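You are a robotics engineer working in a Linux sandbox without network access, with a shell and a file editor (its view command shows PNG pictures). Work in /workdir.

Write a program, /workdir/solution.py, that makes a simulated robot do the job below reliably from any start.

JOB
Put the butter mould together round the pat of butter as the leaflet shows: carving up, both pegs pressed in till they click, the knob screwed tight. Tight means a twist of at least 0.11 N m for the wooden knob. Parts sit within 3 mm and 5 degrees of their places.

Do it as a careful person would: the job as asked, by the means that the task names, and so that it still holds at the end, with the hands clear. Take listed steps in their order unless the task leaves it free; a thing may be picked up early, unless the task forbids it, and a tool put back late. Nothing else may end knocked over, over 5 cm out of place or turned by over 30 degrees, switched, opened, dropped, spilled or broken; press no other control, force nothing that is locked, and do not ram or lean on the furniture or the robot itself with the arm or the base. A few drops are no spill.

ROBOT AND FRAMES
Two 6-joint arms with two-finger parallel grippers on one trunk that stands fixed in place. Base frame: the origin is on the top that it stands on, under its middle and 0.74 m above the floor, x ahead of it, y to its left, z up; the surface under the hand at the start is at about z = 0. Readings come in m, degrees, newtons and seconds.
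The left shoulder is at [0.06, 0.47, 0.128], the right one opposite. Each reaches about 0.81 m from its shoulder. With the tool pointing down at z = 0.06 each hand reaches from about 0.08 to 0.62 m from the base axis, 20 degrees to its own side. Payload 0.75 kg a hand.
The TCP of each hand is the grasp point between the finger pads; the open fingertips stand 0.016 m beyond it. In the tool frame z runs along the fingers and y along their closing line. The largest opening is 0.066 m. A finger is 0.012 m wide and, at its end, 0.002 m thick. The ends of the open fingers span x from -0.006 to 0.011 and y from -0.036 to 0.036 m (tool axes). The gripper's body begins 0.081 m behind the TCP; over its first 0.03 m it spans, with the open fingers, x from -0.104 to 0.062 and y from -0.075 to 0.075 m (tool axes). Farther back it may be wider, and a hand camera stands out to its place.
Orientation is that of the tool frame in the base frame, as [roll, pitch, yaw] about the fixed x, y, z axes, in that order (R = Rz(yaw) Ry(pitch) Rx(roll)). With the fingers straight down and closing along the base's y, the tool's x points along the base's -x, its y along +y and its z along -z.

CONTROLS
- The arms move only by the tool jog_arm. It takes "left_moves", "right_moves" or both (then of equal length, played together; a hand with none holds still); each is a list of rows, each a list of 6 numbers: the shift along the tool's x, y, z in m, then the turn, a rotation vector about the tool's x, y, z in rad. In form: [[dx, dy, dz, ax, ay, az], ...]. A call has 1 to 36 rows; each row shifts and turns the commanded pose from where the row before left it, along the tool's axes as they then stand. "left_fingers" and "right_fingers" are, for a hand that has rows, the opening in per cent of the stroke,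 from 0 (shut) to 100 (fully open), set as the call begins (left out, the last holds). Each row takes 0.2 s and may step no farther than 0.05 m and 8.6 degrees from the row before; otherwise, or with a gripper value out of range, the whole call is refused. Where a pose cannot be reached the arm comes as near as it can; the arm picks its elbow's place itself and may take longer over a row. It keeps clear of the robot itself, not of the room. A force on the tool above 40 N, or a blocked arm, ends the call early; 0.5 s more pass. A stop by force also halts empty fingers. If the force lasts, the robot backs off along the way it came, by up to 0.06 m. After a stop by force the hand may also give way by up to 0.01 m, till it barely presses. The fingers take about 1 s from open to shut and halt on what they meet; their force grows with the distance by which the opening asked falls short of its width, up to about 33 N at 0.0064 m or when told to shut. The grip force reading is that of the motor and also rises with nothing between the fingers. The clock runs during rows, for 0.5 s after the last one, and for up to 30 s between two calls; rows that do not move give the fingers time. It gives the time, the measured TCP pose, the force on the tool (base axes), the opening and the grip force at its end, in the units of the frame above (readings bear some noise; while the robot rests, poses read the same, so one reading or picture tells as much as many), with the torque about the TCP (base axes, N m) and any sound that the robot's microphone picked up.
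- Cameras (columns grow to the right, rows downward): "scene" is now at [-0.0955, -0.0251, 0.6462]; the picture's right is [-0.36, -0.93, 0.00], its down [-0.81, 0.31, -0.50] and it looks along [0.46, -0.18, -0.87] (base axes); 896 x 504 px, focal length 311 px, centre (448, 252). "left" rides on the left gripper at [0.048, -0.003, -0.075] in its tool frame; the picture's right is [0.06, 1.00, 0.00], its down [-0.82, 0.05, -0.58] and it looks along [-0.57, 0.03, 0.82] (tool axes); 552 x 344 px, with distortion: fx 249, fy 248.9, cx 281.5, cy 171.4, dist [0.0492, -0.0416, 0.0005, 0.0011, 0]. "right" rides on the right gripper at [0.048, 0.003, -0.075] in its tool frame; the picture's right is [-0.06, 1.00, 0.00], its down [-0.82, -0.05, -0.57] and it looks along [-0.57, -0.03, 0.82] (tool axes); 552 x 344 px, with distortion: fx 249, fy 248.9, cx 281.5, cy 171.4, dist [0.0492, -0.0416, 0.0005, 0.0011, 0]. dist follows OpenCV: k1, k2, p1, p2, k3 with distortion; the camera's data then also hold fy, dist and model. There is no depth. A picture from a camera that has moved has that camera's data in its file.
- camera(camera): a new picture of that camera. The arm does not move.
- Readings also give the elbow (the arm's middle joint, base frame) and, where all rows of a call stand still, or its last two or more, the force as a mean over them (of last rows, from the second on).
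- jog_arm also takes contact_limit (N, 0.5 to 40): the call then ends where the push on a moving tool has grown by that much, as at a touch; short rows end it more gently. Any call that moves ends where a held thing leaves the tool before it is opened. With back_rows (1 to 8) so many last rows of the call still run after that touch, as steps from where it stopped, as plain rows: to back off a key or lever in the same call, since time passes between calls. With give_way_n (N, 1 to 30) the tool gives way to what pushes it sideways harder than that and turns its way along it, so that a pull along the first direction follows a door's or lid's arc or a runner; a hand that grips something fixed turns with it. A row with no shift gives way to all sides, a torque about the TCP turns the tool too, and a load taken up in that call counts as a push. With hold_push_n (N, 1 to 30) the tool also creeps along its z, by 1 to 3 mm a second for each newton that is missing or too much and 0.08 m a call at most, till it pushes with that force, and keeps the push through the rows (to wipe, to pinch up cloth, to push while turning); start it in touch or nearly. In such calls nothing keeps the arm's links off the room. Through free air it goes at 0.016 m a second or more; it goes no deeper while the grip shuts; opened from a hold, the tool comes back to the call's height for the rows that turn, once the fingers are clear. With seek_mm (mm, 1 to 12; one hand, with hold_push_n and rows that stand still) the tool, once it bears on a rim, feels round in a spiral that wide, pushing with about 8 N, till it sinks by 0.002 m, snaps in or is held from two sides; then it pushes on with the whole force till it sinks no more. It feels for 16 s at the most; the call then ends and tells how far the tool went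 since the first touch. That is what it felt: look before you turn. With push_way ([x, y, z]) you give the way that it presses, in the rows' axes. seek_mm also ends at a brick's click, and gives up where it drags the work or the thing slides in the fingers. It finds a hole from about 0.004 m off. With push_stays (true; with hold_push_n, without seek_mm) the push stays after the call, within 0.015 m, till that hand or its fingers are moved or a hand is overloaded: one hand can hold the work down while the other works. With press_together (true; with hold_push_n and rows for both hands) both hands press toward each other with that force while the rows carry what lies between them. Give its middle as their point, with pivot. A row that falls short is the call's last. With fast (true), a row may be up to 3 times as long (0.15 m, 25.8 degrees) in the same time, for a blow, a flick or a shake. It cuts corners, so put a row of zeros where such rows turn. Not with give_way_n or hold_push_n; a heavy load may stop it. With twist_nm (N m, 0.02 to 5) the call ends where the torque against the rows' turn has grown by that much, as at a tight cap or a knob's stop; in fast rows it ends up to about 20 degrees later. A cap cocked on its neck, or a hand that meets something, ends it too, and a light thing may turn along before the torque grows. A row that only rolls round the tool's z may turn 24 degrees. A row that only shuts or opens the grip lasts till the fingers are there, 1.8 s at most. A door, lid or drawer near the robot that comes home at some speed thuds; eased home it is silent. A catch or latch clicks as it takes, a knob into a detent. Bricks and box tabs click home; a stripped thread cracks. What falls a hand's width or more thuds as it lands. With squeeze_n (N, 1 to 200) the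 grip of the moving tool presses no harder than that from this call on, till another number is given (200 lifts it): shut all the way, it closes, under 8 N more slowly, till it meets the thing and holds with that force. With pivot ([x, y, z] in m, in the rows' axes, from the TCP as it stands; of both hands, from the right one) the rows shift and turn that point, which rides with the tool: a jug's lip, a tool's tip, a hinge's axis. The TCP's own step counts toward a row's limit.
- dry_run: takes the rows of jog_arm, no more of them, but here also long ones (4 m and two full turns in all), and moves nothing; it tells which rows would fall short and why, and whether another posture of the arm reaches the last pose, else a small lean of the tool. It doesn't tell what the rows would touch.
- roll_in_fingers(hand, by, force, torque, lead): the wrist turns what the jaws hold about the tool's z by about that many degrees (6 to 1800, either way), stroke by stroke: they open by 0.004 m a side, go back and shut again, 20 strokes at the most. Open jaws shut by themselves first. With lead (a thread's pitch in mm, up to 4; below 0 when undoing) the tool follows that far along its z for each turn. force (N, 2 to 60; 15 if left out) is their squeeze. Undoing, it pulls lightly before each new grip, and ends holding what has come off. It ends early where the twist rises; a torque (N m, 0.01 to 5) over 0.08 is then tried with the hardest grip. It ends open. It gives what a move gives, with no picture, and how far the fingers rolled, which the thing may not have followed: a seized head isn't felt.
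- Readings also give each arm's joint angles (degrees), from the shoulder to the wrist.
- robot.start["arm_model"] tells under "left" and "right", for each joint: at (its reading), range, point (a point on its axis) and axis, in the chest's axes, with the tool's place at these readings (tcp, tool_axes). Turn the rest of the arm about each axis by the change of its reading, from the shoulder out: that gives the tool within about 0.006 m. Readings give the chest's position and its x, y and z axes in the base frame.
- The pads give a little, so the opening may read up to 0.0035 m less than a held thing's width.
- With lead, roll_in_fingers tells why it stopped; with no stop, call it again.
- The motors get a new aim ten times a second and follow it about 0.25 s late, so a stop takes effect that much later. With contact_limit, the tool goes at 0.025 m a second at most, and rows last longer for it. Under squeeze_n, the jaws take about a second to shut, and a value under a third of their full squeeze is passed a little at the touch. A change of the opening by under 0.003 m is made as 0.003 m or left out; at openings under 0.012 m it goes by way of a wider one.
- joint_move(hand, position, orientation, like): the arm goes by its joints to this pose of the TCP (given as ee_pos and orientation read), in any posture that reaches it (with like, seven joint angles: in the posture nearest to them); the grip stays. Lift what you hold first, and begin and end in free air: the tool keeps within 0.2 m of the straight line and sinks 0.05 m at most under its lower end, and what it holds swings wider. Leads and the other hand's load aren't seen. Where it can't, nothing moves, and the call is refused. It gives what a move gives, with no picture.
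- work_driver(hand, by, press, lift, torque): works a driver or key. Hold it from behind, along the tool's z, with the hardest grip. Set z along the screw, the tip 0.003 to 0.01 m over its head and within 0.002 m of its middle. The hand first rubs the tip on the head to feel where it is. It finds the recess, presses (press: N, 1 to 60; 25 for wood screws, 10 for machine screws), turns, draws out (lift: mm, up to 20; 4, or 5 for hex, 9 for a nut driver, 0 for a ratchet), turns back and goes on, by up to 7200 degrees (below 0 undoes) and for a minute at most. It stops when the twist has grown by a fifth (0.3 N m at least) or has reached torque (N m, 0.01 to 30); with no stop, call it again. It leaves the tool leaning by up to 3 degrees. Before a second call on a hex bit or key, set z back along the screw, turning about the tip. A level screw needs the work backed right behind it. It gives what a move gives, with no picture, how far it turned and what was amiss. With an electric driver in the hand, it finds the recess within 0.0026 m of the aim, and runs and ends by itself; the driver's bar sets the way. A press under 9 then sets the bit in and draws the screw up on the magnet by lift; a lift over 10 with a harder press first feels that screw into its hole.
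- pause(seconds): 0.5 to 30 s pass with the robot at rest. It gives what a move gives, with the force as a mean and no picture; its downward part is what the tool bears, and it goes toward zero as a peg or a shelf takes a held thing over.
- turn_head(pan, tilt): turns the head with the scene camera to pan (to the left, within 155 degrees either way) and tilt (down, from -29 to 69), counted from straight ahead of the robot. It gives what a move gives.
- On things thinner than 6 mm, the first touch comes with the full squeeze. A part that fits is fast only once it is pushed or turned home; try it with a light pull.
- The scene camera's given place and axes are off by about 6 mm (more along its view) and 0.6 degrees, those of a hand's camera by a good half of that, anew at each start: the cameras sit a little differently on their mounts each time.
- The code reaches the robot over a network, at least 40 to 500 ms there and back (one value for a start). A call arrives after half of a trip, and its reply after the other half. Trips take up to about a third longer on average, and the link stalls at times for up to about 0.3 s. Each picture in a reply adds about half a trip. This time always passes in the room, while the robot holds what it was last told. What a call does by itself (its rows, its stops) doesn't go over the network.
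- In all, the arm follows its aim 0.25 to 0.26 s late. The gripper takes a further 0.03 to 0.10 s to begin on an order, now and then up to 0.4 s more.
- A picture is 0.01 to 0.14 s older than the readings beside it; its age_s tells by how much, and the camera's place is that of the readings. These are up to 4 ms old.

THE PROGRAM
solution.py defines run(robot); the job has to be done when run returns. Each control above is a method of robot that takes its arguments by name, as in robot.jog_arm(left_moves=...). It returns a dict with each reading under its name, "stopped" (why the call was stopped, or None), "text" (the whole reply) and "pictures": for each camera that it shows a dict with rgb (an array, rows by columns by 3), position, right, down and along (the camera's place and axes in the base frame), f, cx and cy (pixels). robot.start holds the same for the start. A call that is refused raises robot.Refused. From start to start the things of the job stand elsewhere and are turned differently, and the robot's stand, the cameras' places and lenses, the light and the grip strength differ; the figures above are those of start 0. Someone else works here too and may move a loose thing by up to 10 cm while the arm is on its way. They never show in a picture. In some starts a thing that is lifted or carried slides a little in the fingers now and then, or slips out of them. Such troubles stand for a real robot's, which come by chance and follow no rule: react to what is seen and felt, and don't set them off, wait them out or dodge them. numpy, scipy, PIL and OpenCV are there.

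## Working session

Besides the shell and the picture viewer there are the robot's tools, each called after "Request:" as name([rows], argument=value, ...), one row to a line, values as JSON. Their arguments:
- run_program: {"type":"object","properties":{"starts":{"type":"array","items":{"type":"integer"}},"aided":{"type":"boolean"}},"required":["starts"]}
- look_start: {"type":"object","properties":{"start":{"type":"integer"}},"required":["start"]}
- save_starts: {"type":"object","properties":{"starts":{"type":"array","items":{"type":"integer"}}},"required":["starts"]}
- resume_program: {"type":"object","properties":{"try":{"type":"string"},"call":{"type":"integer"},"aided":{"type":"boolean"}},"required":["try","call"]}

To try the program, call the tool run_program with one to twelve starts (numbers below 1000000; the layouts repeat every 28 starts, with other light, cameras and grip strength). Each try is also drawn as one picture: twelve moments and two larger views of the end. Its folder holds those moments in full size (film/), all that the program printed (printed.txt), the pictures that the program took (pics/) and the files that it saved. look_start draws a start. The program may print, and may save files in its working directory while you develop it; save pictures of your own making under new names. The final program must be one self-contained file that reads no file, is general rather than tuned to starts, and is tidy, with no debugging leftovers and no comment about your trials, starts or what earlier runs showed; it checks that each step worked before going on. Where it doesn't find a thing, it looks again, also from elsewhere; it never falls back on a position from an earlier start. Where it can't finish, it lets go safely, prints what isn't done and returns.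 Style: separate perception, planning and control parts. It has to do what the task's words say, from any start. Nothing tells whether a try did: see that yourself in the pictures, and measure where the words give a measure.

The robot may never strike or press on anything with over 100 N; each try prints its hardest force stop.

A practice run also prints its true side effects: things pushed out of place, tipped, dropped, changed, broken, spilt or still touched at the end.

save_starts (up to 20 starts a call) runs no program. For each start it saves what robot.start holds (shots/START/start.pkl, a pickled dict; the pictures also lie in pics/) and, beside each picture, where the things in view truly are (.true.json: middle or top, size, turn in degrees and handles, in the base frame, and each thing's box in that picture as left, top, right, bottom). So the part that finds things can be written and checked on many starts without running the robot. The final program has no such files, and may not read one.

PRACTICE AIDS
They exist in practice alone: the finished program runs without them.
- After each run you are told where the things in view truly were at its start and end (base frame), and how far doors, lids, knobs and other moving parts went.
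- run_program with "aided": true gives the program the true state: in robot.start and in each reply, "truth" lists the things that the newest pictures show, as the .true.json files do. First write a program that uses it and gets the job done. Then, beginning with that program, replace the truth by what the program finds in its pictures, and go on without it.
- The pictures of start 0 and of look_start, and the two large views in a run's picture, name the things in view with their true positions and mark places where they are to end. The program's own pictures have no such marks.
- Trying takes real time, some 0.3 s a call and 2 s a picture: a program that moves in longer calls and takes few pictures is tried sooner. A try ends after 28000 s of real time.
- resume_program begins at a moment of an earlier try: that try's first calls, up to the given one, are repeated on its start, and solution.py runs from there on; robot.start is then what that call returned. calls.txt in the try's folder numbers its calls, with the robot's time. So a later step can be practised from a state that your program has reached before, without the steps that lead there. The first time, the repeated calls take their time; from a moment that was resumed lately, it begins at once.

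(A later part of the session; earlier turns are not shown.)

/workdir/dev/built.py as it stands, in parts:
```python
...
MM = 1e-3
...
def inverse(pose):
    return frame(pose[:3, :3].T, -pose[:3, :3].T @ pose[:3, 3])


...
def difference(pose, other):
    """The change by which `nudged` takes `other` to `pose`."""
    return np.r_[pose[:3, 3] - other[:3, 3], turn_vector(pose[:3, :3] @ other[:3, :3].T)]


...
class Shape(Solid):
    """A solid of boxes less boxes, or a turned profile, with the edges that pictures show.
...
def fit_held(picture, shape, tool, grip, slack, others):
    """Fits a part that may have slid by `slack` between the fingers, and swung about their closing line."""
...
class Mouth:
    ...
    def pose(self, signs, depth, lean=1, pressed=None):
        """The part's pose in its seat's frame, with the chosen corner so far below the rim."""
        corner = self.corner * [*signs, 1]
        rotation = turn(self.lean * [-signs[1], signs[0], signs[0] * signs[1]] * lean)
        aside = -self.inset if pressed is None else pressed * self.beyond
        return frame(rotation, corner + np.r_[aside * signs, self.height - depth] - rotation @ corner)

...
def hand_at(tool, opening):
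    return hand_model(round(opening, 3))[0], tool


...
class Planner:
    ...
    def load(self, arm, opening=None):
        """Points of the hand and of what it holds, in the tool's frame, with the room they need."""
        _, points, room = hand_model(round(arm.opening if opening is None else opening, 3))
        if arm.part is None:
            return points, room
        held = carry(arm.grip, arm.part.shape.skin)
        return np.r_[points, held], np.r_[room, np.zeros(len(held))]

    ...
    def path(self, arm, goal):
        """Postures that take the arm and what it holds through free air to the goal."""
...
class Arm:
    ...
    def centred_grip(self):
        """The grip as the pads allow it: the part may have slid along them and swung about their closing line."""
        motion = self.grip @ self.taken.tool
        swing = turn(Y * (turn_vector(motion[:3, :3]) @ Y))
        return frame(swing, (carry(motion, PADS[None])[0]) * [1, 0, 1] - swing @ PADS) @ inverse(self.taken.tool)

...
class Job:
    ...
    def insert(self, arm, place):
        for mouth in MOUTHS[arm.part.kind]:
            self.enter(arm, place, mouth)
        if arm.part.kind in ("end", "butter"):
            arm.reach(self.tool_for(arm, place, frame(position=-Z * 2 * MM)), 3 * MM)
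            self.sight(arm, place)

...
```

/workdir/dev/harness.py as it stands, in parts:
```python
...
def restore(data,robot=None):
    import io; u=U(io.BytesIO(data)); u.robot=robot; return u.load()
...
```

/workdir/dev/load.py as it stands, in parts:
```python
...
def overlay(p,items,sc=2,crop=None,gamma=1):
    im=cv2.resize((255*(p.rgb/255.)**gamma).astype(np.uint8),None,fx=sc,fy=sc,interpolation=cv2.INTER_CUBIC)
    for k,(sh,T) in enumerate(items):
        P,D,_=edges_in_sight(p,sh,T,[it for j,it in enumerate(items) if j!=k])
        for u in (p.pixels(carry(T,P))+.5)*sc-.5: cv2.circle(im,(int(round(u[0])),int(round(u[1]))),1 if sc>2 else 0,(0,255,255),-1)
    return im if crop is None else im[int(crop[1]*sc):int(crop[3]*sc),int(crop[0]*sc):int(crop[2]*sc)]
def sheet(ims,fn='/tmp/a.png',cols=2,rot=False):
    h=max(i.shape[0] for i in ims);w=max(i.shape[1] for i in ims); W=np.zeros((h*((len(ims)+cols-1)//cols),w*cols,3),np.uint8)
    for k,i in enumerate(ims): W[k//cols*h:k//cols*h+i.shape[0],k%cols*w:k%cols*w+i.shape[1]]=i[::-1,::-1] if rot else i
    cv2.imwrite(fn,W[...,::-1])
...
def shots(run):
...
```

```bash
cd /workdir; cat src/g_*.py; cat dev/harness.py dev/exp.py dev/build.py dev/load.py dev/raw.py dev/show.py dev/peck.py dev/p1.py
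```

```text
class Job:
    """Takes the steps of the leaflet in turn."""

    # Tilt, lean and spin of the hand for the views that calibrate an arm.
    CALIBRATION_VIEWS = [(15, 0, 0), (35, -20, 50), (5, 20, 110), (30, 22, -50), (10, -22, -110), (45, 0, 0),
                         (0, 0, 50), (25, 0, -25)]

    def __init__(self, robot):
        self.robot, self.world = robot, World()
        self.arms = [Arm(robot, "left"), Arm(robot, "right")]
        self.planner = Planner(self.world, self.arms)

    def go(self, arm, goal, **options):
        arm.follow(self.planner.path(arm, goal), **options)

    def park(self, arm):
        goal = frame(np.diag([-1.0, 1, -1]), [0.3, arm.kinematics.shoulder[1], 0.27])
        if apart(arm.tool, goal)[0] < 0.03:
            return
        if self.world.board is None:
            arm.follow(np.linspace(arm.kinematics.solve(arm.tool), arm.kinematics.solve(goal), 10))
        else:
            self.go(arm, goal)

    def survey(self):
        for arm in self.arms:
            self.park(arm)
        self.robot.turn_head(pan=0, tilt=58)
        picture = Picture(self.robot.camera(camera="scene")["pictures"]["scene"])
        survey, world = Survey(picture), self.world
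        seen = survey.board().pose
        world.set_board(seen)
        picture.pose = world.board @ inverse(seen) @ picture.pose
        for part in world.parts:
            if part.pose is None:
                part.pose = survey.find(part.kind, world.board, world.things()).pose

    def calibrate(self):
        world, calibrations = self.world, [arm.calibration for arm in self.arms]
        surveyed = world.base.pose = levelled(world.base.pose, BASE_TOP)
        for arm in self.arms:
            arm.calibration.fit_mount([(self.robot.start["pictures"][arm.name], self.robot.start[arm.name + "_opening"])])
            for tilt, lean, spin in self.CALIBRATION_VIEWS:
                goal = aimed(arm, world.base.pose[:3, 3], tilt, lean, spin, 0.26)
                if strain(arm, goal) > 6 or len(arm.calibration.views) >= 6:
                    continue
                self.go(arm, goal)
                picture = arm.look()
                grid = pose_grid(world.base.pose, [span(0.048, 0.004)] * 2 + [span(0.012, 0.012)], Z * span(9 * DEG, 3 * DEG)[:, None])
                fit = best_fit(picture, world.base.shape, grid, weights(spread(20, 5)), world.things(world.base), blur=3, tries=5)
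                if fit.quality > 0.5:
                    arm.calibration.board_redness = picture.board_redness(world.board, world.things())
                    arm.calibration.views.append((arm.read, inverse(picture.pose) @ fit.pose))
                    world.base.pose = fit_joints(calibrations, surveyed)
            self.park(arm)
        world.move_all(world.base.pose @ inverse(surveyed))

    def spot(self, picture, part, reach, guesses=None):
        """Fits a part that lies within `reach` of where it was last seen."""
        fits, step = [], max(1.5 * MM, reach / 8)
        twist = [0] if part.shape.profile is not None else span(reach / MM * 0.5 * DEG, step / MM * DEG)
        for guess in guesses or [part.pose]:
            grid = pose_grid(guess, [span(reach, step)] * 2 + [[0]], np.outer(twist, Z))
            fits.append(best_fit(picture, part.shape, grid, weights(spread([8, 8, 3], [1.5, 1.5, 6])),
                                 self.world.things(part), blur=step / MM))
        fit = max(fits, key=lambda f: f.quality)
        print("  spot", part.kind, round(fit.quality, 2), fit.count, difference(fit.pose, part.pose) / spread(1, 1))
        return fit

    def in_hand(self, arm, picture):
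        """Fits the held part anew."""
        tool = arm.tool
        fit = fit_held(picture, arm.part.shape, tool, arm.centred_grip(), 3 * MM, self.world.things())
        grip = inverse(tool) @ fit.pose
        print("  held", round(fit.quality, 2), fit.count, difference(grip, arm.grip) / spread(1, 1))
        arm.grip = grip
        return fit

    def fetch(self, part, seat):
        planner = self.planner
        (arm, grasp), = planner.route(part, seat)[1]
        self.park(planner.other(arm))
        tool = planner.pick(arm, part, grasp)[1]
        self.go(arm, planner.view(arm, part.pose[:3, 3], tool), opening=grasp.opening)
        guesses = None if part.racked else rests_near(part.shape, part.pose, self.world.board)
        part.pose = self.spot(arm.look(), part, 0.016, guesses).pose
        tool = planner.pick(arm, part, grasp)[1]
        self.go(arm, shifted(tool, -0.035 * tool[:3, 2]))
        for back in (0.012, 0.0):
            part.pose = self.spot(arm.look(), part, 0.006).pose
            tool = planner.pick(arm, part, grasp)[1]
            goal = shifted(tool, -back * tool[:3, 2])
            arm.settle(goal)
        part.pose = self.spot(arm.look(), part, 0.003).pose
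        arm.grip = inverse(arm.tool) @ part.pose
        print("  grip", difference(inverse(arm.grip), inverse(tool) @ tool @ inverse(part.pose) @ tool) / spread(1, 1))
        reply = arm.fingers(0, squeeze_n=4.5 if part.kind == "butter" else 200)
        print("  shut", arm.opening, reply[arm.name + "_grasp_force"])
        arm.part, arm.taken, part.holder = part, Grasp(inverse(part.pose) @ tool, grasp.width), arm
        arm.reach(shifted(arm.tool, Z * (planner.lift_of(part) + 0.01)))
        part.racked = False
        self.in_hand(arm, arm.look())
        return arm

    def fit_mould(self, picture, others):
        mould, members = self.world.mould()
        grid = pose_grid(self.world.base.pose, [span(0.008, 0.002)] * 2 + [[0]], np.outer(span(2 * DEG, DEG), Z))
        return best_fit(picture, mould, grid, weights(spread([5, 5, 3], [1, 1, 2])), self.world.things(*members) + others, 2)

    def sight(self, arm, place, slack=3 * MM):
        """Lets both hands' cameras see how the held part stands; returns its pose in its seat's frame."""
        world, shape, views = self.world, arm.part.shape, []
        pictures = [arm.look(), self.planner.other(arm).look()]
        tool, grip = arm.tool, arm.centred_grip()
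        for picture, hand, sigma in zip(pictures, ([], [hand_at(tool, arm.opening)]), (spread(0.01, 0.01), spread(3, 0.7))):
            mould = self.fit_mould(picture, hand + [(shape, tool @ grip)])
            held = fit_held(picture, shape, tool, grip, slack + 2 * MM * len(hand), world.things() + hand)
            views.append(([mould, held], sigma))
        print("  fits", *[f"{f.quality:.2f}/{f.count}" for fits, _ in views for f in fits])
        for k, thing in enumerate(("mould", arm.part.kind)):
            if max(fits[k].quality for fits, _ in views) < 0.55:
                raise Trouble(f"the {thing} is not to be seen where it should be")
        priors = [weights(spread([5, 5, 2], [0.7, 0.7, 2])), grip_prior(tool, tool @ grip, spread([4, 0.5, 4], [0.7, 6, 0.7]))]
        base, held = fuse([levelled(world.base.pose, BASE_TOP), tool @ grip], priors, views)
        print("  base", difference(base, world.base.pose) / spread(1, 1), "grip", difference(inverse(tool) @ held, arm.grip) / spread(1, 1))
        world.move_base(base)
        arm.grip = inverse(tool) @ held
        print("  stands", difference(self.standing(arm, place), np.eye(4)) / spread(1, 1))
        return self.standing(arm, place)

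    def standing(self, arm, place):
        return inverse(self.world.base.pose @ place) @ arm.tool @ arm.grip

    def tool_for(self, arm, place, pose):
        return self.world.base.pose @ place @ pose @ inverse(arm.grip)

    def hover(self, arm, seat):
        """Brings the held part over its seat, and the free arm's camera to it."""
        planner, part = self.planner, arm.part
        place = planner.put(arm, part, arm.grasp(), seat)[1]
        poses = [frame(position=Z * ENTRY[part.kind]), np.eye(4)]
        for mouth in MOUTHS[part.kind][:1]:
            poses[:0] = [mouth.pose(planner.corners(arm, inverse(arm.grip), place, mouth)[0][1], 0)]
        tools = [self.tool_for(arm, place, pose) for pose in poses]
        self.go(arm, shifted(tools[0], Z * HOVER))
        self.go(planner.other(arm), planner.watch(arm, tools), opening=FULL_OPENING)
        self.sight(arm, place, 12 * MM)
        return place

    def feed(self, arm, place, poses):
        """Takes the held part slowly through poses in its seat's frame."""
        tools = [self.tool_for(arm, place, pose) for pose in poses]
        arm.trace([tool for a, b in zip(tools, tools[1:]) for tool in line(a, b, 1.5 * MM, 1.5 * DEG)])

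    def enter(self, arm, place, mouth):
        """Feeds the held part into an opening."""
        signs = self.planner.corners(arm, inverse(arm.grip), place, mouth)[0][1]
        for dip in np.array([2, 2.6, 1.5, 2, 3, 1.2]) * MM:
            arm.reach(self.tool_for(arm, place, mouth.pose(signs, -5 * MM)), 3 * MM)
            self.sight(arm, place)
            start = mouth.pose(signs, -3 * MM)
            arm.settle(self.tool_for(arm, place, start), spread([1.2, 1.2, 1], 0.6), 3)
            for poses in mouth.way_in(signs, dip):
                self.feed(arm, place, [start] + poses)
                start = poses[-1]
                print("   read sunk", round(mouth.sunk(signs, self.standing(arm, place)) / MM, 1))
                sunk, wanted = mouth.sunk(signs, self.sight(arm, place)), min(mouth.sunk(signs, start), mouth.height)
                print("   sunk", round(sunk / MM, 1), "of", round(wanted / MM, 1))
                if sunk < max(0.45 * wanted, wanted - 4 * MM):
                    break
            else:
                return
            arm.reach(shifted(arm.tool, Z * (sunk + 5 * MM)), 3 * MM)
        raise Trouble(f"the {arm.part.kind} finds no way in")

    def insert(self, arm, place):
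        for mouth in MOUTHS[arm.part.kind]:
            self.enter(arm, place, mouth)
        if arm.part.kind in ("end", "butter"):
            arm.reach(self.tool_for(arm, place, frame(position=-Z * 2 * MM)), 3 * MM)
            self.sight(arm, place)

    def let_go(self, arm, place):
        part = arm.part
        arm.trace([arm.tool])
        part.pose = arm.tool @ arm.grip
        arm.fingers(arm.grasp().release)
        part.holder, arm.part = None, None
        arm.reach(shifted(arm.tool, -arm.tool[:3, 2] * 0.035))
        picture, hand = self.planner.other(arm).look(), [hand_at(arm.tool, arm.opening)]
        mould = self.fit_mould(picture, hand)
        picture.pose = self.world.base.pose @ inverse(mould.pose) @ picture.pose
        grid = pose_grid(self.world.base.pose @ place, [span(3 * MM, 1.5 * MM)] * 2 + [span(6 * MM, 1.5 * MM)])
        fit = best_fit(picture, part.shape, grid, weights(spread(2, 2)), self.world.things(part) + hand)
        print("  seated", round(fit.quality, 2), fit.count, difference(inverse(self.world.base.pose @ place) @ fit.pose, np.eye(4)) / spread(1, 1))
        part.seat, part.pose = place, fit.pose if part.kind == "butter" else self.world.base.pose @ place

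    def step(self, kind):
        parts = [part for part in self.world.of_kind(kind) if part.seat is None]
        part, seat = min(itertools.product(parts, self.world.open_seats(kind)), key=lambda pair: self.planner.route(*pair)[0])
        arm = self.fetch(part, seat)
        place = self.hover(arm, seat)
        self.insert(arm, place)
        self.let_go(arm, place)
import pickle,time,os,traceback,importlib,numpy as np
np.set_printoptions(precision=2,suppress=True,linewidth=200)
import built
class Proxy:
    """Counts and logs the calls."""
    def __init__(s,robot,n=0): s.r=robot; s.n=n; s.start=robot.start; s.log=[]; s.Refused=robot.Refused; s.clock=robot.start.get('clock',0); s.job=None; s.real=0
    def __getattr__(s,name):
        if name.startswith('__'): raise AttributeError(name)
        def f(**k):
            t=time.time(); r=getattr(s.r,name)(**k); s.n+=1; s.clock=r.get('clock',s.clock); s.real+=time.time()-t
            s.last=r; s.dt=time.time()-t
            s.log.append((s.n,name,k,r,snapshot(s.job) if name=='camera' else None)); return r
        return f
class P(pickle.Pickler):
    def persistent_id(s,o):
        if isinstance(o,Proxy): return 'robot'
        if isinstance(o,built.Shape):
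            for k,v in built.SHAPES.items():
                if v is o: return k
class U(pickle.Unpickler):
    robot=None
    def persistent_load(s,k): return s.robot if k=='robot' else built.SHAPES[k]
def snapshot(job):
    import io; b=io.BytesIO(); P(b).dump(job); return b.getvalue()
def restore(data,robot=None):
    import io; u=U(io.BytesIO(data)); u.robot=robot; return u.load()
def save(job,name):
    pickle.dump((job.robot.n,snapshot(job)),open(f'ck_{name}.pkl','wb')); print(f'[ck {name} call {job.robot.n} t={job.robot.clock:.0f} real {time.time()-T0:.0f} robot {job.robot.real:.0f}]')
def run(robot):
    global T0; T0=time.time()
    import exp
    p=Proxy(robot)
    if exp.RESUME:
        p.n,data=pickle.load(open(f'/workdir/runs/{exp.RESUME[0]}/ck_{exp.RESUME[1]}.pkl','rb')); job=restore(data,p)
    else: job=built.Job(p)
    p.job=job
    try: exp.main(job)
    except BaseException: traceback.print_exc(file=__import__('sys').stdout)
    finally:
        save(job,'end'); pickle.dump((robot.start,p.log),open('log.pkl','wb'))
from built import *
import built,harness,time,pickle
from harness import save
from peck import quiet,S
RESUME=('027_start28','e1')
def main(job):
    job.arms[0].calibration.board_redness=-.57; job.arms[1].calibration.board_redness=-.34
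    for k,name in (('end','e2'),('yoke','y1'),('yoke','y2')):
        print('==',k); job.step(k); save(job,name)
    parts=job.world.of_kind('peg')
    part, seat = min(itertools.product(parts, job.world.open_seats('peg')), key=lambda pair: job.planner.route(*pair)[0])
    a=job.fetch(part,seat); save(job,'pegheld'); job.hover(a,seat); save(job,'peghover')
import glob,sys
src=''.join(open(f).read() for f in sorted(glob.glob('/workdir/src/[a-z]_*.py')))
open('/workdir/dev/built.py','w').write(src)
if len(sys.argv)>1 and sys.argv[1]=='final': open('/workdir/solution.py','w').write(src)
else: open('/workdir/solution.py','w').write("import sys\nsys.path.insert(0,'/workdir/dev')\nimport harness\ndef run(robot):\n    harness.run(robot)\n")
compile(src,'built','exec')
import glob as _g, pickle, sys, time, os
for _f in sorted(_g.glob('/workdir/src/[a-z]_*.py')): exec(compile(open(_f).read(),_f,'exec'))
np.set_printoptions(precision=2,suppress=True,linewidth=190)
KIND={'butter mould base':'base','carved print block':'block','butter pat':'butter','grooved side board':'side','end board':'end','clamp yoke':'yoke','press plate':'plate','locking peg':'peg','wooden knob':'knob','work board':'board'}
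def overlay(p,items,sc=2,crop=None,gamma=1):
    im=cv2.resize((255*(p.rgb/255.)**gamma).astype(np.uint8),None,fx=sc,fy=sc,interpolation=cv2.INTER_CUBIC)
    for k,(sh,T) in enumerate(items):
        P,D,_=edges_in_sight(p,sh,T,[it for j,it in enumerate(items) if j!=k])
        for u in (p.pixels(carry(T,P))+.5)*sc-.5: cv2.circle(im,(int(round(u[0])),int(round(u[1]))),1 if sc>2 else 0,(0,255,255),-1)
    return im if crop is None else im[int(crop[1]*sc):int(crop[3]*sc),int(crop[0]*sc):int(crop[2]*sc)]
def sheet(ims,fn='/tmp/a.png',cols=2,rot=False):
    h=max(i.shape[0] for i in ims);w=max(i.shape[1] for i in ims); W=np.zeros((h*((len(ims)+cols-1)//cols),w*cols,3),np.uint8)
    for k,i in enumerate(ims): W[k//cols*h:k//cols*h+i.shape[0],k%cols*w:k%cols*w+i.shape[1]]=i[::-1,::-1] if rot else i
    cv2.imwrite(fn,W[...,::-1])
def scatter(x,y,c=None,size=(300,240),title=''):
    im=np.full((size[1],size[0],3),255,np.uint8); x=np.asarray(x,float); y=np.asarray(y,float)
    fx=lambda v:int(30+(v-x.min())/(np.ptp(x)+1e-9)*(size[0]-40)); fy=lambda v:int(size[1]-20-(v-y.min())/(np.ptp(y)+1e-9)*(size[1]-35))
    cv2.line(im,(fx(0),0),(fx(0),size[1]),(200,200,200)); cv2.line(im,(0,fy(0)),(size[0],fy(0)),(200,200,200))
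    pal=[(0,0,0),(255,0,0),(0,0,255),(0,160,0),(255,160,0),(200,0,200)]
    for k in range(len(x)): cv2.circle(im,(fx(x[k]),fy(y[k])),2,pal[int(c[k])%6] if c is not None else pal[0],-1)
    for t,p in ((f'{y.max():.2f} {title}',(0,12)),(f'{y.min():.2f}',(0,size[1]-18)),(f'{x.min():.2f}',(25,size[1]-4)),(f'{x.max():.2f}',(size[0]-45,size[1]-4))): cv2.putText(im,t,p,0,0.4,(0,0,0))
    return im
def jac(k,q):
    T=k.forward(q); return np.array([difference(k.forward(q+1e-6*e),T)/1e-6 for e in np.eye(6)]).T
def shots(run):
    import harness
    st,L=pickle.load(open(sorted(_g.glob(f'/workdir/runs/{run}*'))[0]+'/log.pkl','rb')); out={}
    for n,name,kw,r,snap in L:
        if name!='camera': continue
        job=harness.restore(snap); cam=kw['camera']; p=Picture(r['pictures'][cam]); a=None
        if cam!='scene':
            a=job.arms[cam=='right']; a.read=p.pose@inverse(a.calibration.read_mount); p.pose=a.tool@a.calibration.mount; p.mask_fingers(a.tool,a.opening)
        out[n]=(p,a,job)
    return out
S=spread(1,1)
# usage: raw.py RUN call... : the run's pictures, upright, enlarged (env SC, COLS)
import sys,glob,os,cv2,numpy as np,json
run=sorted(glob.glob(f'/workdir/runs/{sys.argv[1]}*'))[0]; fs=sorted(glob.glob(run+'/pics/*.png'))
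import pickle
st,L=pickle.load(open(run+'/log.pkl','rb')); C={l[0]:l for l in L if l[1]=='camera'}
print({n:l[2]['camera'][0] for n,l in C.items()}); ims=[]; sc=float(os.environ.get('SC',1.4))
for n in map(int,sys.argv[2:]):
    d=C[n][3]['pictures'][C[n][2]['camera']]; im=(255*(np.asarray(d['rgb'])/255.)**.8).astype(np.uint8)
    if d['down'][2]>0: im=im[::-1,::-1]
    im=cv2.resize(im,None,fx=sc,fy=sc,interpolation=cv2.INTER_CUBIC); cv2.putText(im,str(n),(5,20),0,.7,(255,0,0),2); ims.append(im)
if ims:
    cols=min(len(ims),int(os.environ.get('COLS',2))); h=max(i.shape[0] for i in ims); w=max(i.shape[1] for i in ims); W=np.zeros((h*((len(ims)+cols-1)//cols),w*cols,3),np.uint8)
    for k,i in enumerate(ims): W[k//cols*h:k//cols*h+i.shape[0],k%cols*w:k%cols*w+i.shape[1]]=i
    cv2.imwrite('/tmp/a.png',W[...,::-1])
# usage: show.py RUN idx... : overlays of the world model (as at the NEXT snapshot) on the run's pictures
import sys; sys.path.insert(0,'/workdir/dev')
exec(open('/workdir/dev/load.py').read()); import harness,built
run=sorted(_g.glob(f'/workdir/runs/{sys.argv[1]}*'))[0]; st,L=pickle.load(open(run+'/log.pkl','rb')); C=[l for l in L if l[1]=='camera']
print([l[0] for l in C]); ims=[]
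for k in map(int,sys.argv[2:]):
    n,_,kw,r,snap=C[k]; name=kw['camera']; job=harness.restore(snap); p=Picture(r['pictures'][name]); items=job.world.things()
    if name!='scene':
        a=job.arms[name=='right']; a.read=p.pose@inverse(a.calibration.read_mount); p.pose=a.tool@a.calibration.mount; p.mask_fingers(a.tool,a.opening)
        if a.part: items.append((a.part.shape,a.tool@a.grip))
    im=overlay(p,[(s,T) for s,T in items if hasattr(s,'outline')],float(os.environ.get('SC',1.4)),gamma=.8) if not os.environ.get('RAW') else cv2.resize((255*(p.rgb/255.)**.8).astype(np.uint8),None,fx=float(os.environ.get('SC',1.4)),fy=float(os.environ.get('SC',1.4)),interpolation=cv2.INTER_CUBIC)
    if name!='scene': im[cv2.resize(cv2.morphologyEx(p.clear,cv2.MORPH_GRADIENT,np.ones((2,2))),im.shape[1::-1],interpolation=0)>0]=(255,0,255)
    cv2.putText(im,str(n),(5,20),0,.7,(255,0,0),2); ims.append(im)
sheet(ims,cols=min(2,len(ims)))
from built import *
import io,contextlib
S=spread(1,1)
def quiet(f,*a):
    with contextlib.redirect_stdout(io.StringIO()): return f(*a)
class Mouth:
    def __init__(s,height,corner,tilt,inset): s.height,s.corner,s.tilt,s.inset=height*MM,np.array(corner)*MM,np.array(tilt)*DEG,np.array(inset)*MM
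    def pose(s,signs,depth,lean,inset,extra=(0,0)):
        sx,sy=signs; corner=s.corner*[sx,sy,1]
        R=turn(np.array([-sy*s.tilt[0],sx*s.tilt[1],0])*lean)
        return frame(R,corner+np.r_[-inset*s.inset*signs+np.array(extra)*MM,s.height-depth*MM])@frame(position=-corner)
def corner_test(job,a,place,m,signs,extras,way,verbose=False):
    def tool(*p,extra=(0,0)): return job.world.base.pose@place@m.pose(signs,*p,extra)@inverse(a.grip)
    def where():
        T=inverse(job.world.base.pose@place)@a.tool@a.grip; c=m.corner*[*signs,1]
        return np.r_[(carry(T,c[None])[0]-c-Z*m.height)*1000,turn_vector(T[:3,:3])/DEG]
    res=[]
    for e in extras:
        a.reach(tool(-6,1,1,extra=e),3*MM); quiet(job.sight_seat,a,place,'',4*MM)
        quiet(a.settle,tool(-4,1,1,extra=e),spread([1,1,1.5],.5),2); w0=where(); ws=[]
        prev=tool(-4,1,1,extra=e)
        for p in way:
            nxt=tool(*p,extra=e); a.trace(line(prev,nxt,1.5*MM,1.5*DEG)); prev=nxt; ws.append(where())
        b0=job.world.base.pose; g0=a.grip; quiet(job.sight_seat,a,place,'',4*MM); w=where()
        print(e,'up',w0[:3],'|',*[x[:3] for x in ws],'| seen',w,'base',(difference(job.world.base.pose,b0)/S)[[0,1,5]],'IN' if w[2]<-4 else 'miss')
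        if verbose: print('    grip',difference(a.grip,g0)/S)
        a.reach(shifted(a.tool,Z*(5*MM-w[2]*MM)),3*MM)
exec(open('load.py').read()); import json
class A:
    def __init__(s,n,sg): s.name=n; s.kinematics=Kinematics([.06,.47*sg,.128]); s.calibration=Calibration(n,s.kinematics); s.part=None; s.opening=.066; s.tool=frame(np.diag([-1.,1,-1]),[.3,.47*sg,.27])
def world(S):
    th=json.load(open(f'../shots/{S}/pics/000_scene.true.json'))['things']; w=World()
    b=[t for t in th if t['name']=='work board'][0]; w.set_board(at(b['centre'][0]*1000,b['centre'][1]*1000,12,b['yaw']+90))
    for k in set(w.LOOSE):
        for p,t in zip(w.of_kind(k),[t for t in th if KIND.get(t['name'])==k]):
            ly=ON_X_FACE if t['tilt']>60 else EYE
            p.pose=resting(p.shape,laid(p.shape,ly,t['yaw']*DEG,np.r_[t['centre'][:2],.012]),w.board)
    return w
if __name__=='__main__':
  for S in map(int,sys.argv[1:]):
    w=world(S); arms=[A('left',1),A('right',-1)]; pl=Planner(w,arms); out=f'{S}:'; t0=time.time()
    for k in SEATS:
        parts=w.of_kind(k)
        if any(p.pose is None for p in parts): out+=f' {k}?'; continue
        R={(i,j):pl.route(p,s) for i,p in enumerate(parts) for j,s in enumerate(SEATS[k])}
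        perm=min(itertools.permutations(range(len(parts))),key=lambda pm:sum(R[i,j][0] for i,j in enumerate(pm)))
        out+=f' {k[:3]}'
        for i,j in enumerate(perm):
            c,r=R[i,j]; out+=f" {c:.0f}"+(''.join(a.name[0].upper()+'%d'%np.degrees(np.arccos(abs(g.tool[2,2]))).round() for a,g in r) if r else '!!!')
            parts[i].pose=w.base.pose@SEATS[k][j]; parts[i].seat=SEATS[k][j]; parts[i].racked=False
        out+=' |'
    print(out,f'{time.time()-t0:.0f}s',flush=True)
```

```bash
cd /workdir; SC=1.6 python dev/raw.py 028 333 337 338 334 2>&1 | tail -3; ls runs/028_start28; tail -30 runs/028_start28/calls.txt | cut -c1-200
```

```text
    d=C[n][3]['pictures'][C[n][2]['camera']]; im=(255*(np.asarray(d['rgb'])/255.)**.8).astype(np.uint8)
      ~^^^
KeyError: 333
calls.txt
ck_e2.pkl
ck_end.pkl
ck_pegheld.pkl
ck_peghover.pkl
ck_y1.pkl
ck_y2.pkl
film
film.png
log.pkl
pics
printed.txt
solution.py
309 689.1 s camera
310 689.6 s camera
311 693.6 s jog_arm
312 694.0 s camera
313 694.6 s camera
314 697.3 s jog_arm
315 699.0 s jog_arm
316 701.9 s jog_arm
317 702.3 s camera
318 713.8 s jog_arm
319 716.5 s jog_arm
320 720.0 s jog_arm
321 720.4 s camera
322 723.2 s jog_arm
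323 723.6 s camera
324 726.4 s jog_arm
325 727.9 s jog_arm
326 729.4 s jog_arm
327 731.0 s jog_arm
328 731.4 s camera
329 733.5 s jog_arm
330 735.0 s jog_arm
331 735.4 s camera
332 737.3 s jog_arm
333 740.8 s jog_arm
334 741.2 s camera
335 744.9 s jog_arm
336 751.5 s jog_arm
337 751.9 s camera
338 752.5 s camera
```

```bash
cd /workdir; SC=1.6 python dev/raw.py 028 331 334 337 338 2>&1 | tail -1 | cut -c1-100
```

```text
{187: 'r', 189: 'r', 191: 'r', 194: 'r', 197: 'r', 200: 'r', 201: 'l', 203: 'r', 204: 'l', 207: 'r',
```

View /tmp/a.png

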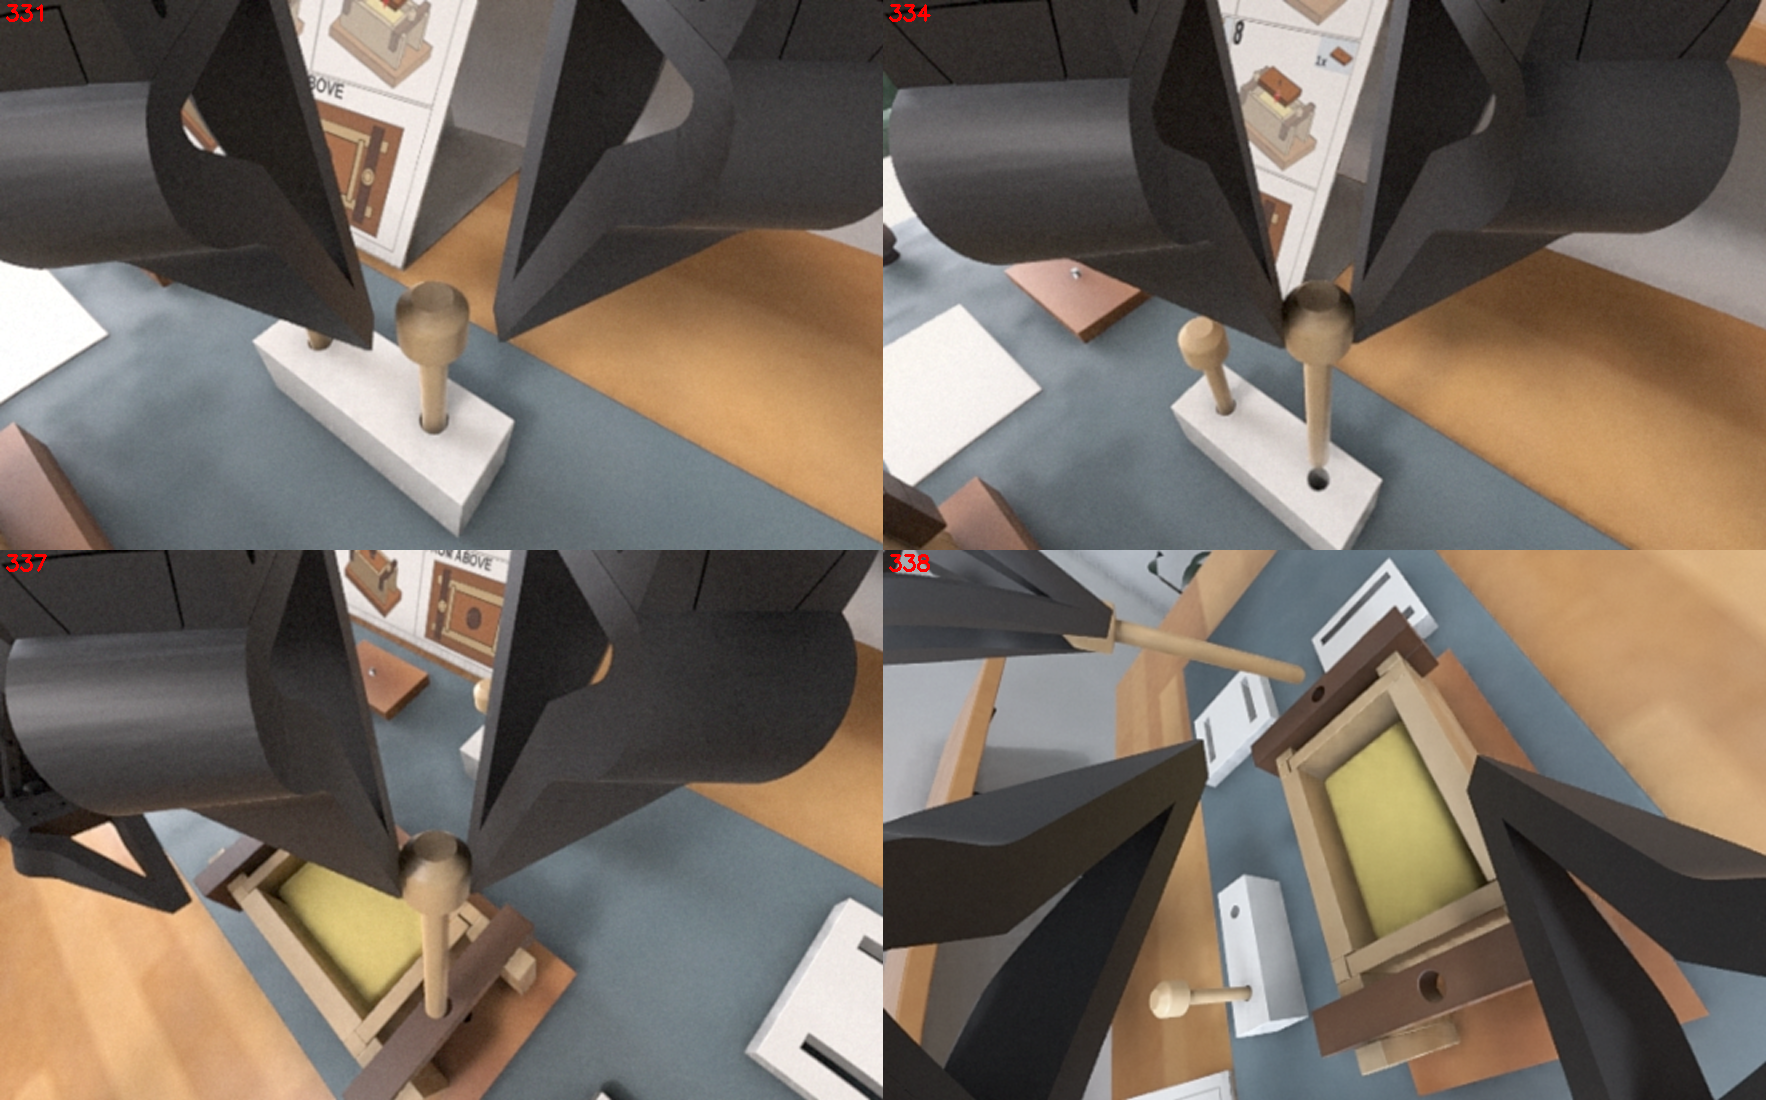

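```bash
cd /workdir; cat > /tmp/z.py <<'E'
import sys; sys.path.insert(0,'/workdir/dev')
exec(open('/workdir/dev/load.py').read())
sh=shots('028')
ims=[]
for n,c in ((338,(100,20,290,110)),(334,(230,150,320,320)),(338,(140,240,260,330))):
    p,a,job=sh[n]
    im=p.rgb[::-1,::-1] if True else p.rgb
    if n==338:
        d=p.pose[2,1]
        im=p.rgb[::-1,::-1] if d>0 else p.rgb
    im=cv2.resize(im[c[1]:c[3],c[0]:c[2]],None,fx=6,fy=6,interpolation=cv2.INTER_CUBIC); ims.append(im)
sheet(ims,cols=2)
E
python /tmp/z.py
```

```text
(no output)
```

View /tmp/a.png

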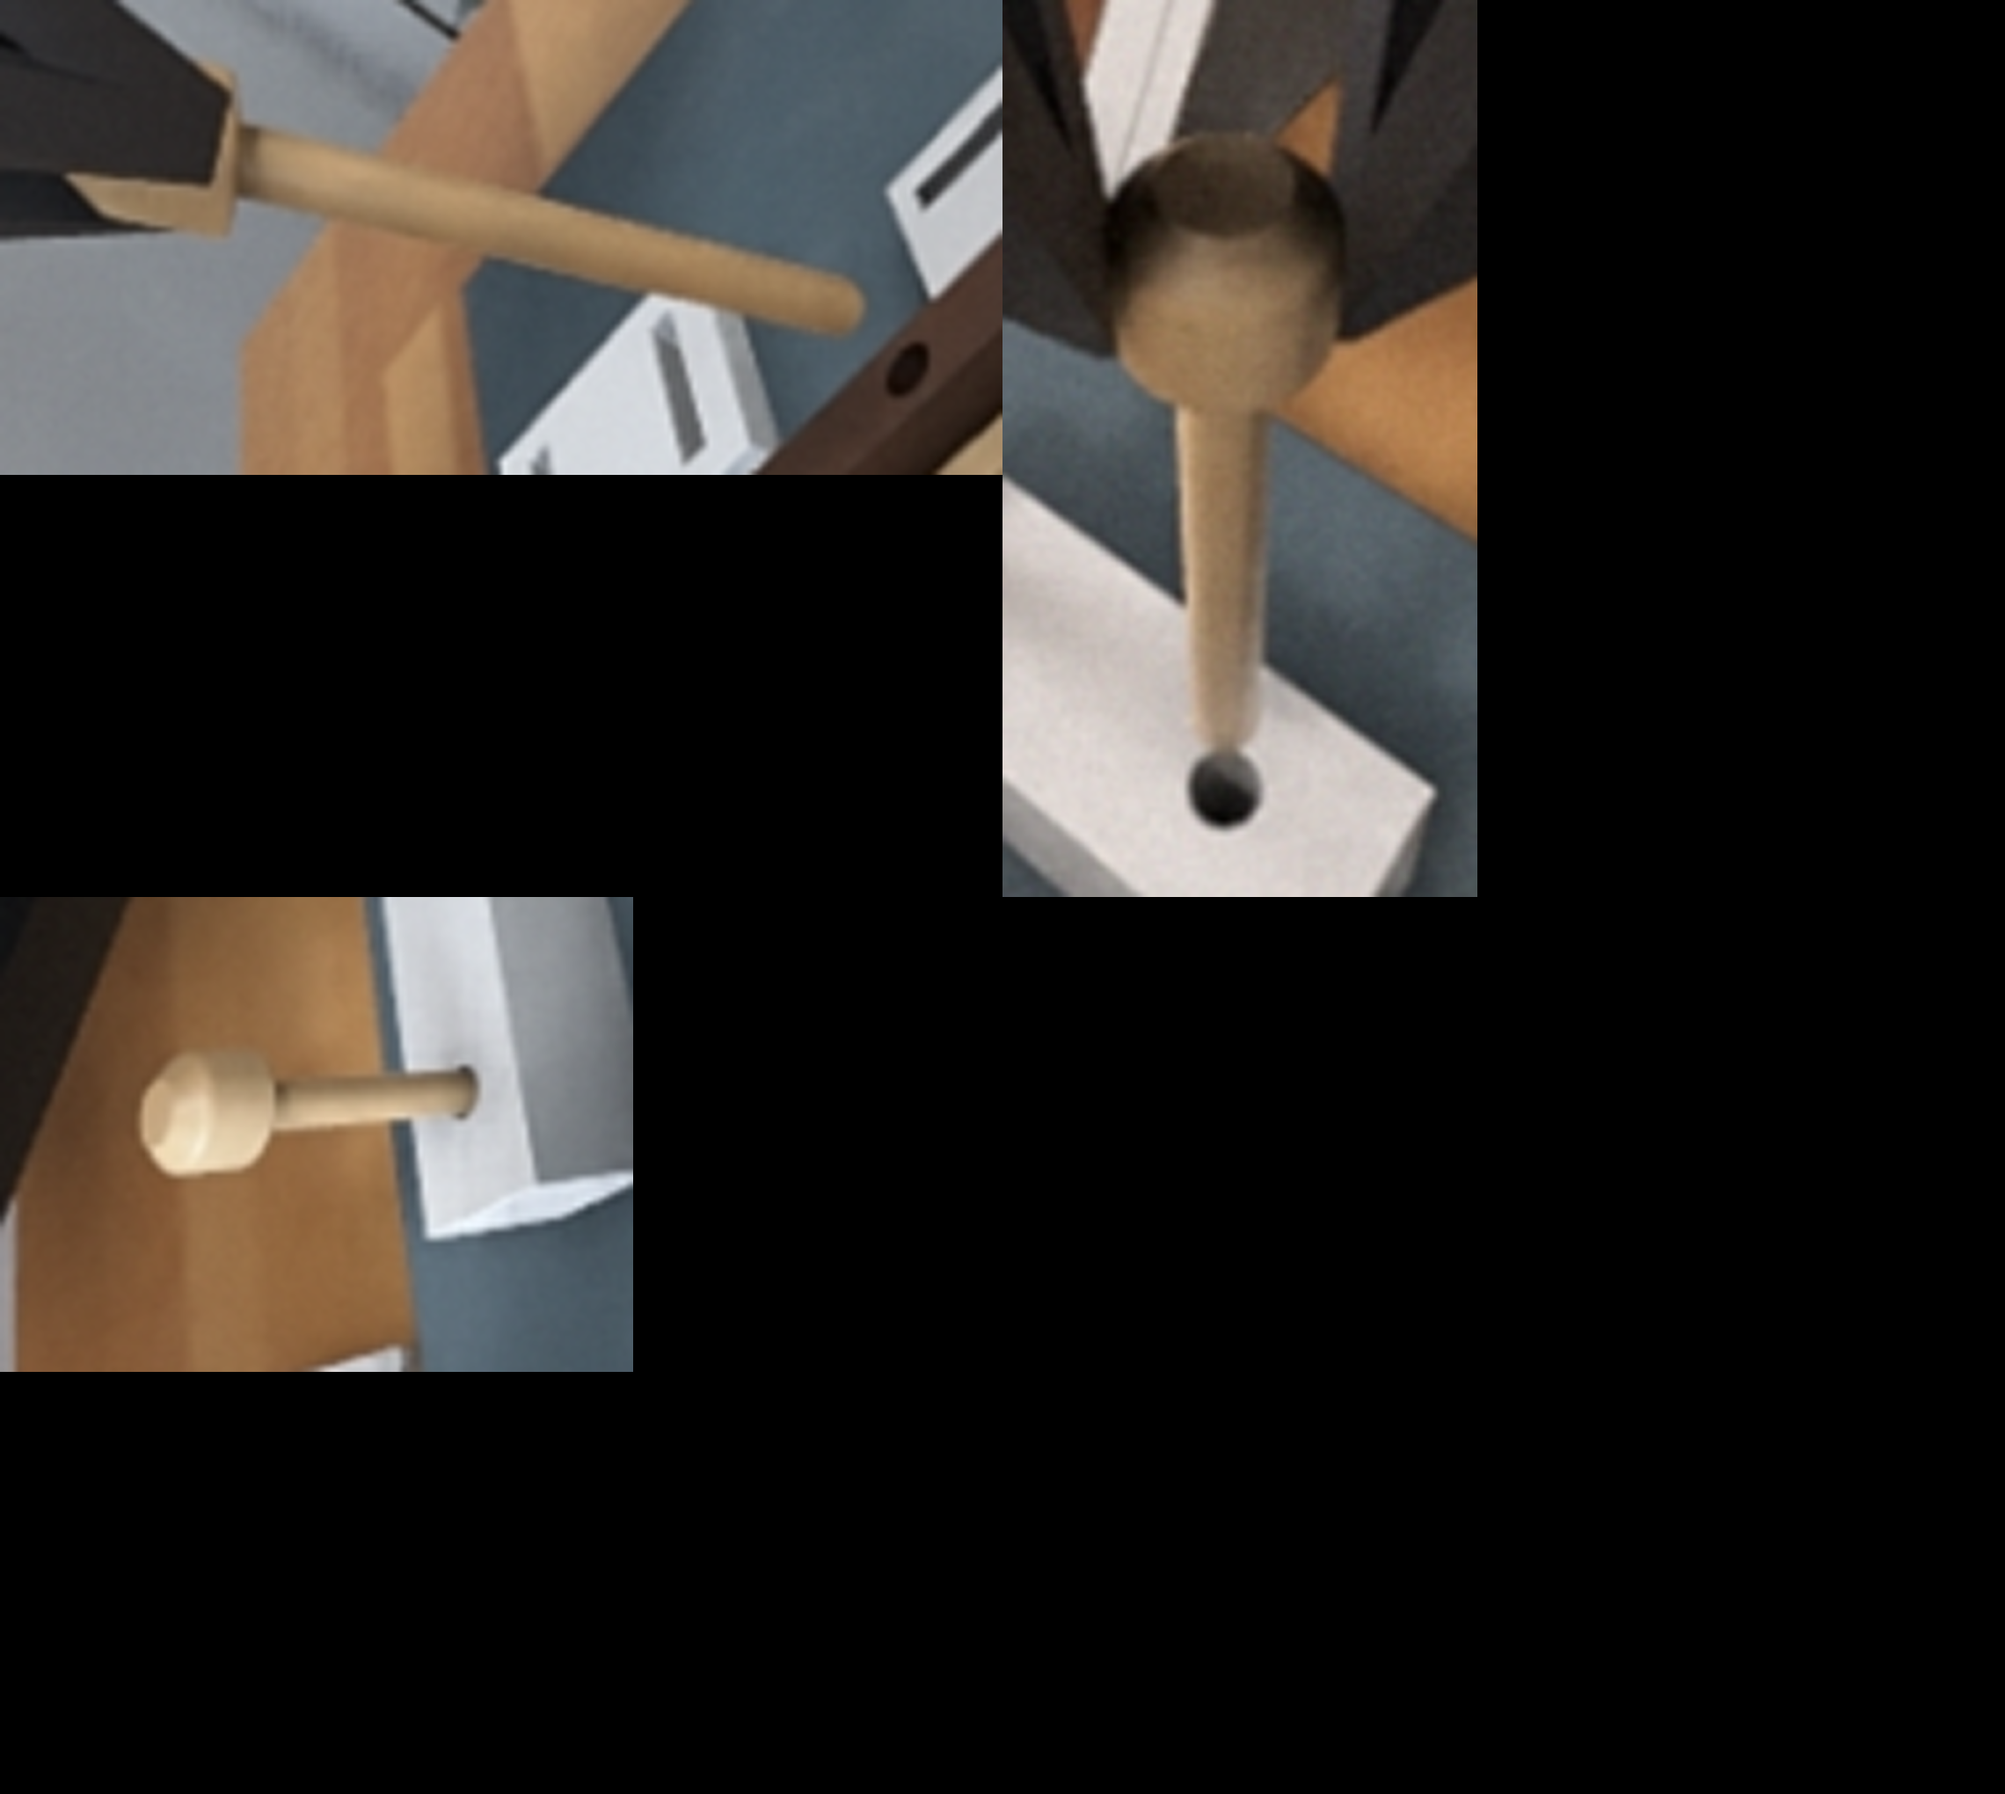

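```bash
cd /workdir; python - <<'E'
import json
d=json.load(open('shots/0/pics/000_scene.true.json'))
print(d.keys())
for t in d['things']: print({k:v for k,v in t.items() if k!='box'})
E
cat > /tmp/z.py <<'E'
import sys; sys.path.insert(0,'/workdir/dev')
exec(open('/workdir/dev/load.py').read())
import harness
sh=shots('028')
job=harness.restore(pickle.load(open('/workdir/runs/028_start28/ck_peghover.pkl','rb'))[1])
a=job.arms[1]
ims=[]
def prof(h,L,top=5,ch=4): return [(top,0),(9,-ch),(9,-h),(4,-h),(4,-L+4),(3.4,-L+1.9),(2,-L+.54),(0.1,-L)]
for h in (14,15,16,17):
  for L in (95,96.5,98):
    s=Shape(profile=prof(h,L)); out=[]
    for n in (334,337,338):
        p,b,j=sh[n]; A=j.arms[1]
        hand=[hand_at(A.tool,A.opening)] if n==338 else []
        f=fit_held(p,s,A.tool,A.centred_grip(),4*MM,hand)
        out.append(f'{f.quality:.2f}/{f.count} {difference(inverse(A.tool)@f.pose,a.grip)/S}')
        if h==16 and L==96.5: ims.append(overlay(p,[(s,f.pose)]+[],3))
    print(h,L,*out)
sheet(ims,cols=2)
E
python /tmp/z.py 2>&1 | tail -20
```

```text
dict_keys(['time_s', 'things'])
{'name': 'butter mould base', 'centre': [0.315, -0.06, 0.022], 'size': [0.21, 0.12, 0.02], 'yaw': -90.0, 'tilt': 0, 'foot_top_z': [0.012, 0.032]}
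{'name': 'carved print block', 'centre': [0.235, 0.264, 0.018], 'size': [0.099, 0.059, 0.012], 'yaw': 169.0, 'tilt': 0, 'foot_top_z': [0.012, 0.024]}
{'name': 'butter pat', 'centre': [0.385, 0.116, 0.034], 'size': [0.094, 0.054, 0.04], 'yaw': 1.0, 'tilt': 0, 'foot_top_z': [0.014, 0.054]}
{'name': 'grooved side board', 'centre': [0.423, -0.295, 0.052], 'size': [0.18, 0.012, 0.073], 'yaw': -90.0, 'tilt': 0, 'foot_top_z': [0.015, 0.088]}
{'name': 'grooved side board', 'centre': [0.487, -0.295, 0.052], 'size': [0.18, 0.012, 0.073], 'yaw': -90.0, 'tilt': 0, 'foot_top_z': [0.015, 0.088]}
{'name': 'end board', 'centre': [0.295, -0.221, 0.043], 'size': [0.008, 0.069, 0.062], 'yaw': -90.0, 'tilt': 0, 'foot_top_z': [0.012, 0.074]}
{'name': 'end board', 'centre': [0.295, -0.269, 0.043], 'size': [0.008, 0.069, 0.062], 'yaw': -90.0, 'tilt': 0, 'foot_top_z': [0.012, 0.074]}
{'name': 'clamp yoke', 'centre': [0.19, -0.256, 0.023], 'size': [0.016, 0.106, 0.034], 'yaw': 128.0, 'tilt': 7, 'foot_top_z': [0.0, 0.047]}
{'name': 'clamp yoke', 'centre': [0.272, -0.431, 0.029], 'size': [0.016, 0.106, 0.034], 'yaw': 172.0, 'tilt': 0, 'foot_top_z': [0.012, 0.046]}
{'name': 'press plate', 'centre': [0.48, 0.14, 0.022], 'size': [0.098, 0.058, 0.02], 'yaw': -90.0, 'tilt': 0, 'foot_top_z': [0.012, 0.032]}
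{'name': 'locking peg', 'centre': [0.465, -0.032, 0.06], 'size': [0.018, 0.018, 0.096], 'yaw': -90.0, 'tilt': 0, 'foot_top_z': [0.012, 0.109]}
{'name': 'locking peg', 'centre': [0.465, -0.088, 0.06], 'size': [0.018, 0.018, 0.096], 'yaw': -90.0, 'tilt': 0, 'foot_top_z': [0.012, 0.109]}
{'name': 'wooden knob', 'centre': [0.401, 0.306, 0.028], 'size': [0.032, 0.032, 0.032], 'yaw': -9.0, 'tilt': 0, 'foot_top_z': [0.012, 0.044]}
{'name': 'work board', 'centre': [0.38, -0.06, 0.024], 'size': [0.84, 0.31, 0.047], 'yaw': -90.0, 'tilt': 0, 'foot_top_z': [0.0, 0.047]}
{'name': 'butter mould leaflet', 'centre': [0.645, 0.21, 0.133], 'size': [0.42, 0.193, 0.265], 'yaw': -90.0, 'tilt': 0, 'foot_top_z': [0.0, 0.265]}
14 95 0.61/119 [ 0.91  0.24 -1.43  0.2   0.52 -0.06] 0.75/117 [ 0.8   0.11 -0.87  0.08  0.41 -0.04] 0.81/99 [-0.1  -0.25  1.5   0.1   0.46 -0.04]
14 96.5 0.61/118 [ 0.64  0.21 -0.92  0.23  0.36 -0.06] 0.74/117 [ 1.04  0.15 -1.22  0.13 -0.04 -0.04] 0.83/99 [ 0.57 -2.28  1.64  0.06  0.48 -0.04]
14 98 0.61/118 [ 0.83  0.25 -1.22  0.29 -0.03 -0.07] 0.73/118 [ 0.85  0.12 -0.83  0.12 -0.29 -0.04] 0.83/99 [ 0.56 -2.26  1.64  0.06  0.49 -0.04]
15 95 0.64/122 [-0.1   0.11  0.25  0.14  0.93 -0.05] 0.79/118 [-0.78 -0.07  1.52 -0.01  1.22 -0.02] 0.82/99 [-0.24 -0.31  0.53  0.09  0.45 -0.04]
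15 96.5 0.65/121 [-0.    0.14  0.12  0.19  0.58 -0.06] 0.79/120 [-0.38 -0.02  0.82  0.03  0.65 -0.03] 0.82/99 [-0.25 -0.32  0.54  0.1   0.46 -0.04]
15 98 0.66/119 [-0.06  0.12  0.29  0.24  0.31 -0.06] 0.78/118 [-0.18  0.    0.49  0.05  0.22 -0.03] 0.82/99 [ 0.34 -2.24  0.64  0.06  0.5  -0.03]
16 95 0.63/114 [-2.09 -0.1   3.89  0.1   1.69 -0.04] 0.75/114 [-1.68 -0.18  2.9  -0.08  1.62 -0.01] 0.82/99 [ 0.15 -2.14 -0.35  0.06  0.48 -0.03]
16 96.5 0.59/121 [-1.11  0.04  1.75  0.19  1.13 -0.06] 0.75/117 [-1.68 -0.18  2.94 -0.07  1.26 -0.01] 0.80/100 [-1.    1.5  -0.57  0.12  0.44 -0.05]
16 98 0.60/121 [-1.29 -0.02  2.15  0.22  0.9  -0.06] 0.75/122 [-1.74 -0.19  3.02 -0.06  0.93 -0.01] 0.81/100 [-1.01  1.56 -0.57  0.14  0.44 -0.05]
17 95 0.58/116 [-2.12 -0.15  3.79  0.28 -1.69 -0.07] 0.66/115 [-2.99 -0.3   4.68 -0.16  2.27  0.  ] 0.82/100 [ 0.03 -2.23 -1.33  0.07  0.46 -0.04]
17 96.5 0.57/116 [-2.   -0.11  3.56  0.32 -2.04 -0.07] 0.66/116 [-3.31 -0.35  5.17 -0.18  2.1   0.01] 0.82/100 [ 0.03 -2.25 -1.33  0.06  0.47 -0.03]
17 98 0.57/119 [-2.3  -0.19  3.96  0.23 -0.38 -0.07] 0.66/116 [-2.37 -0.25  3.95 -0.1   1.26 -0.01] 0.79/102 [-1.21  1.6  -1.57  0.1   0.43 -0.04]
```

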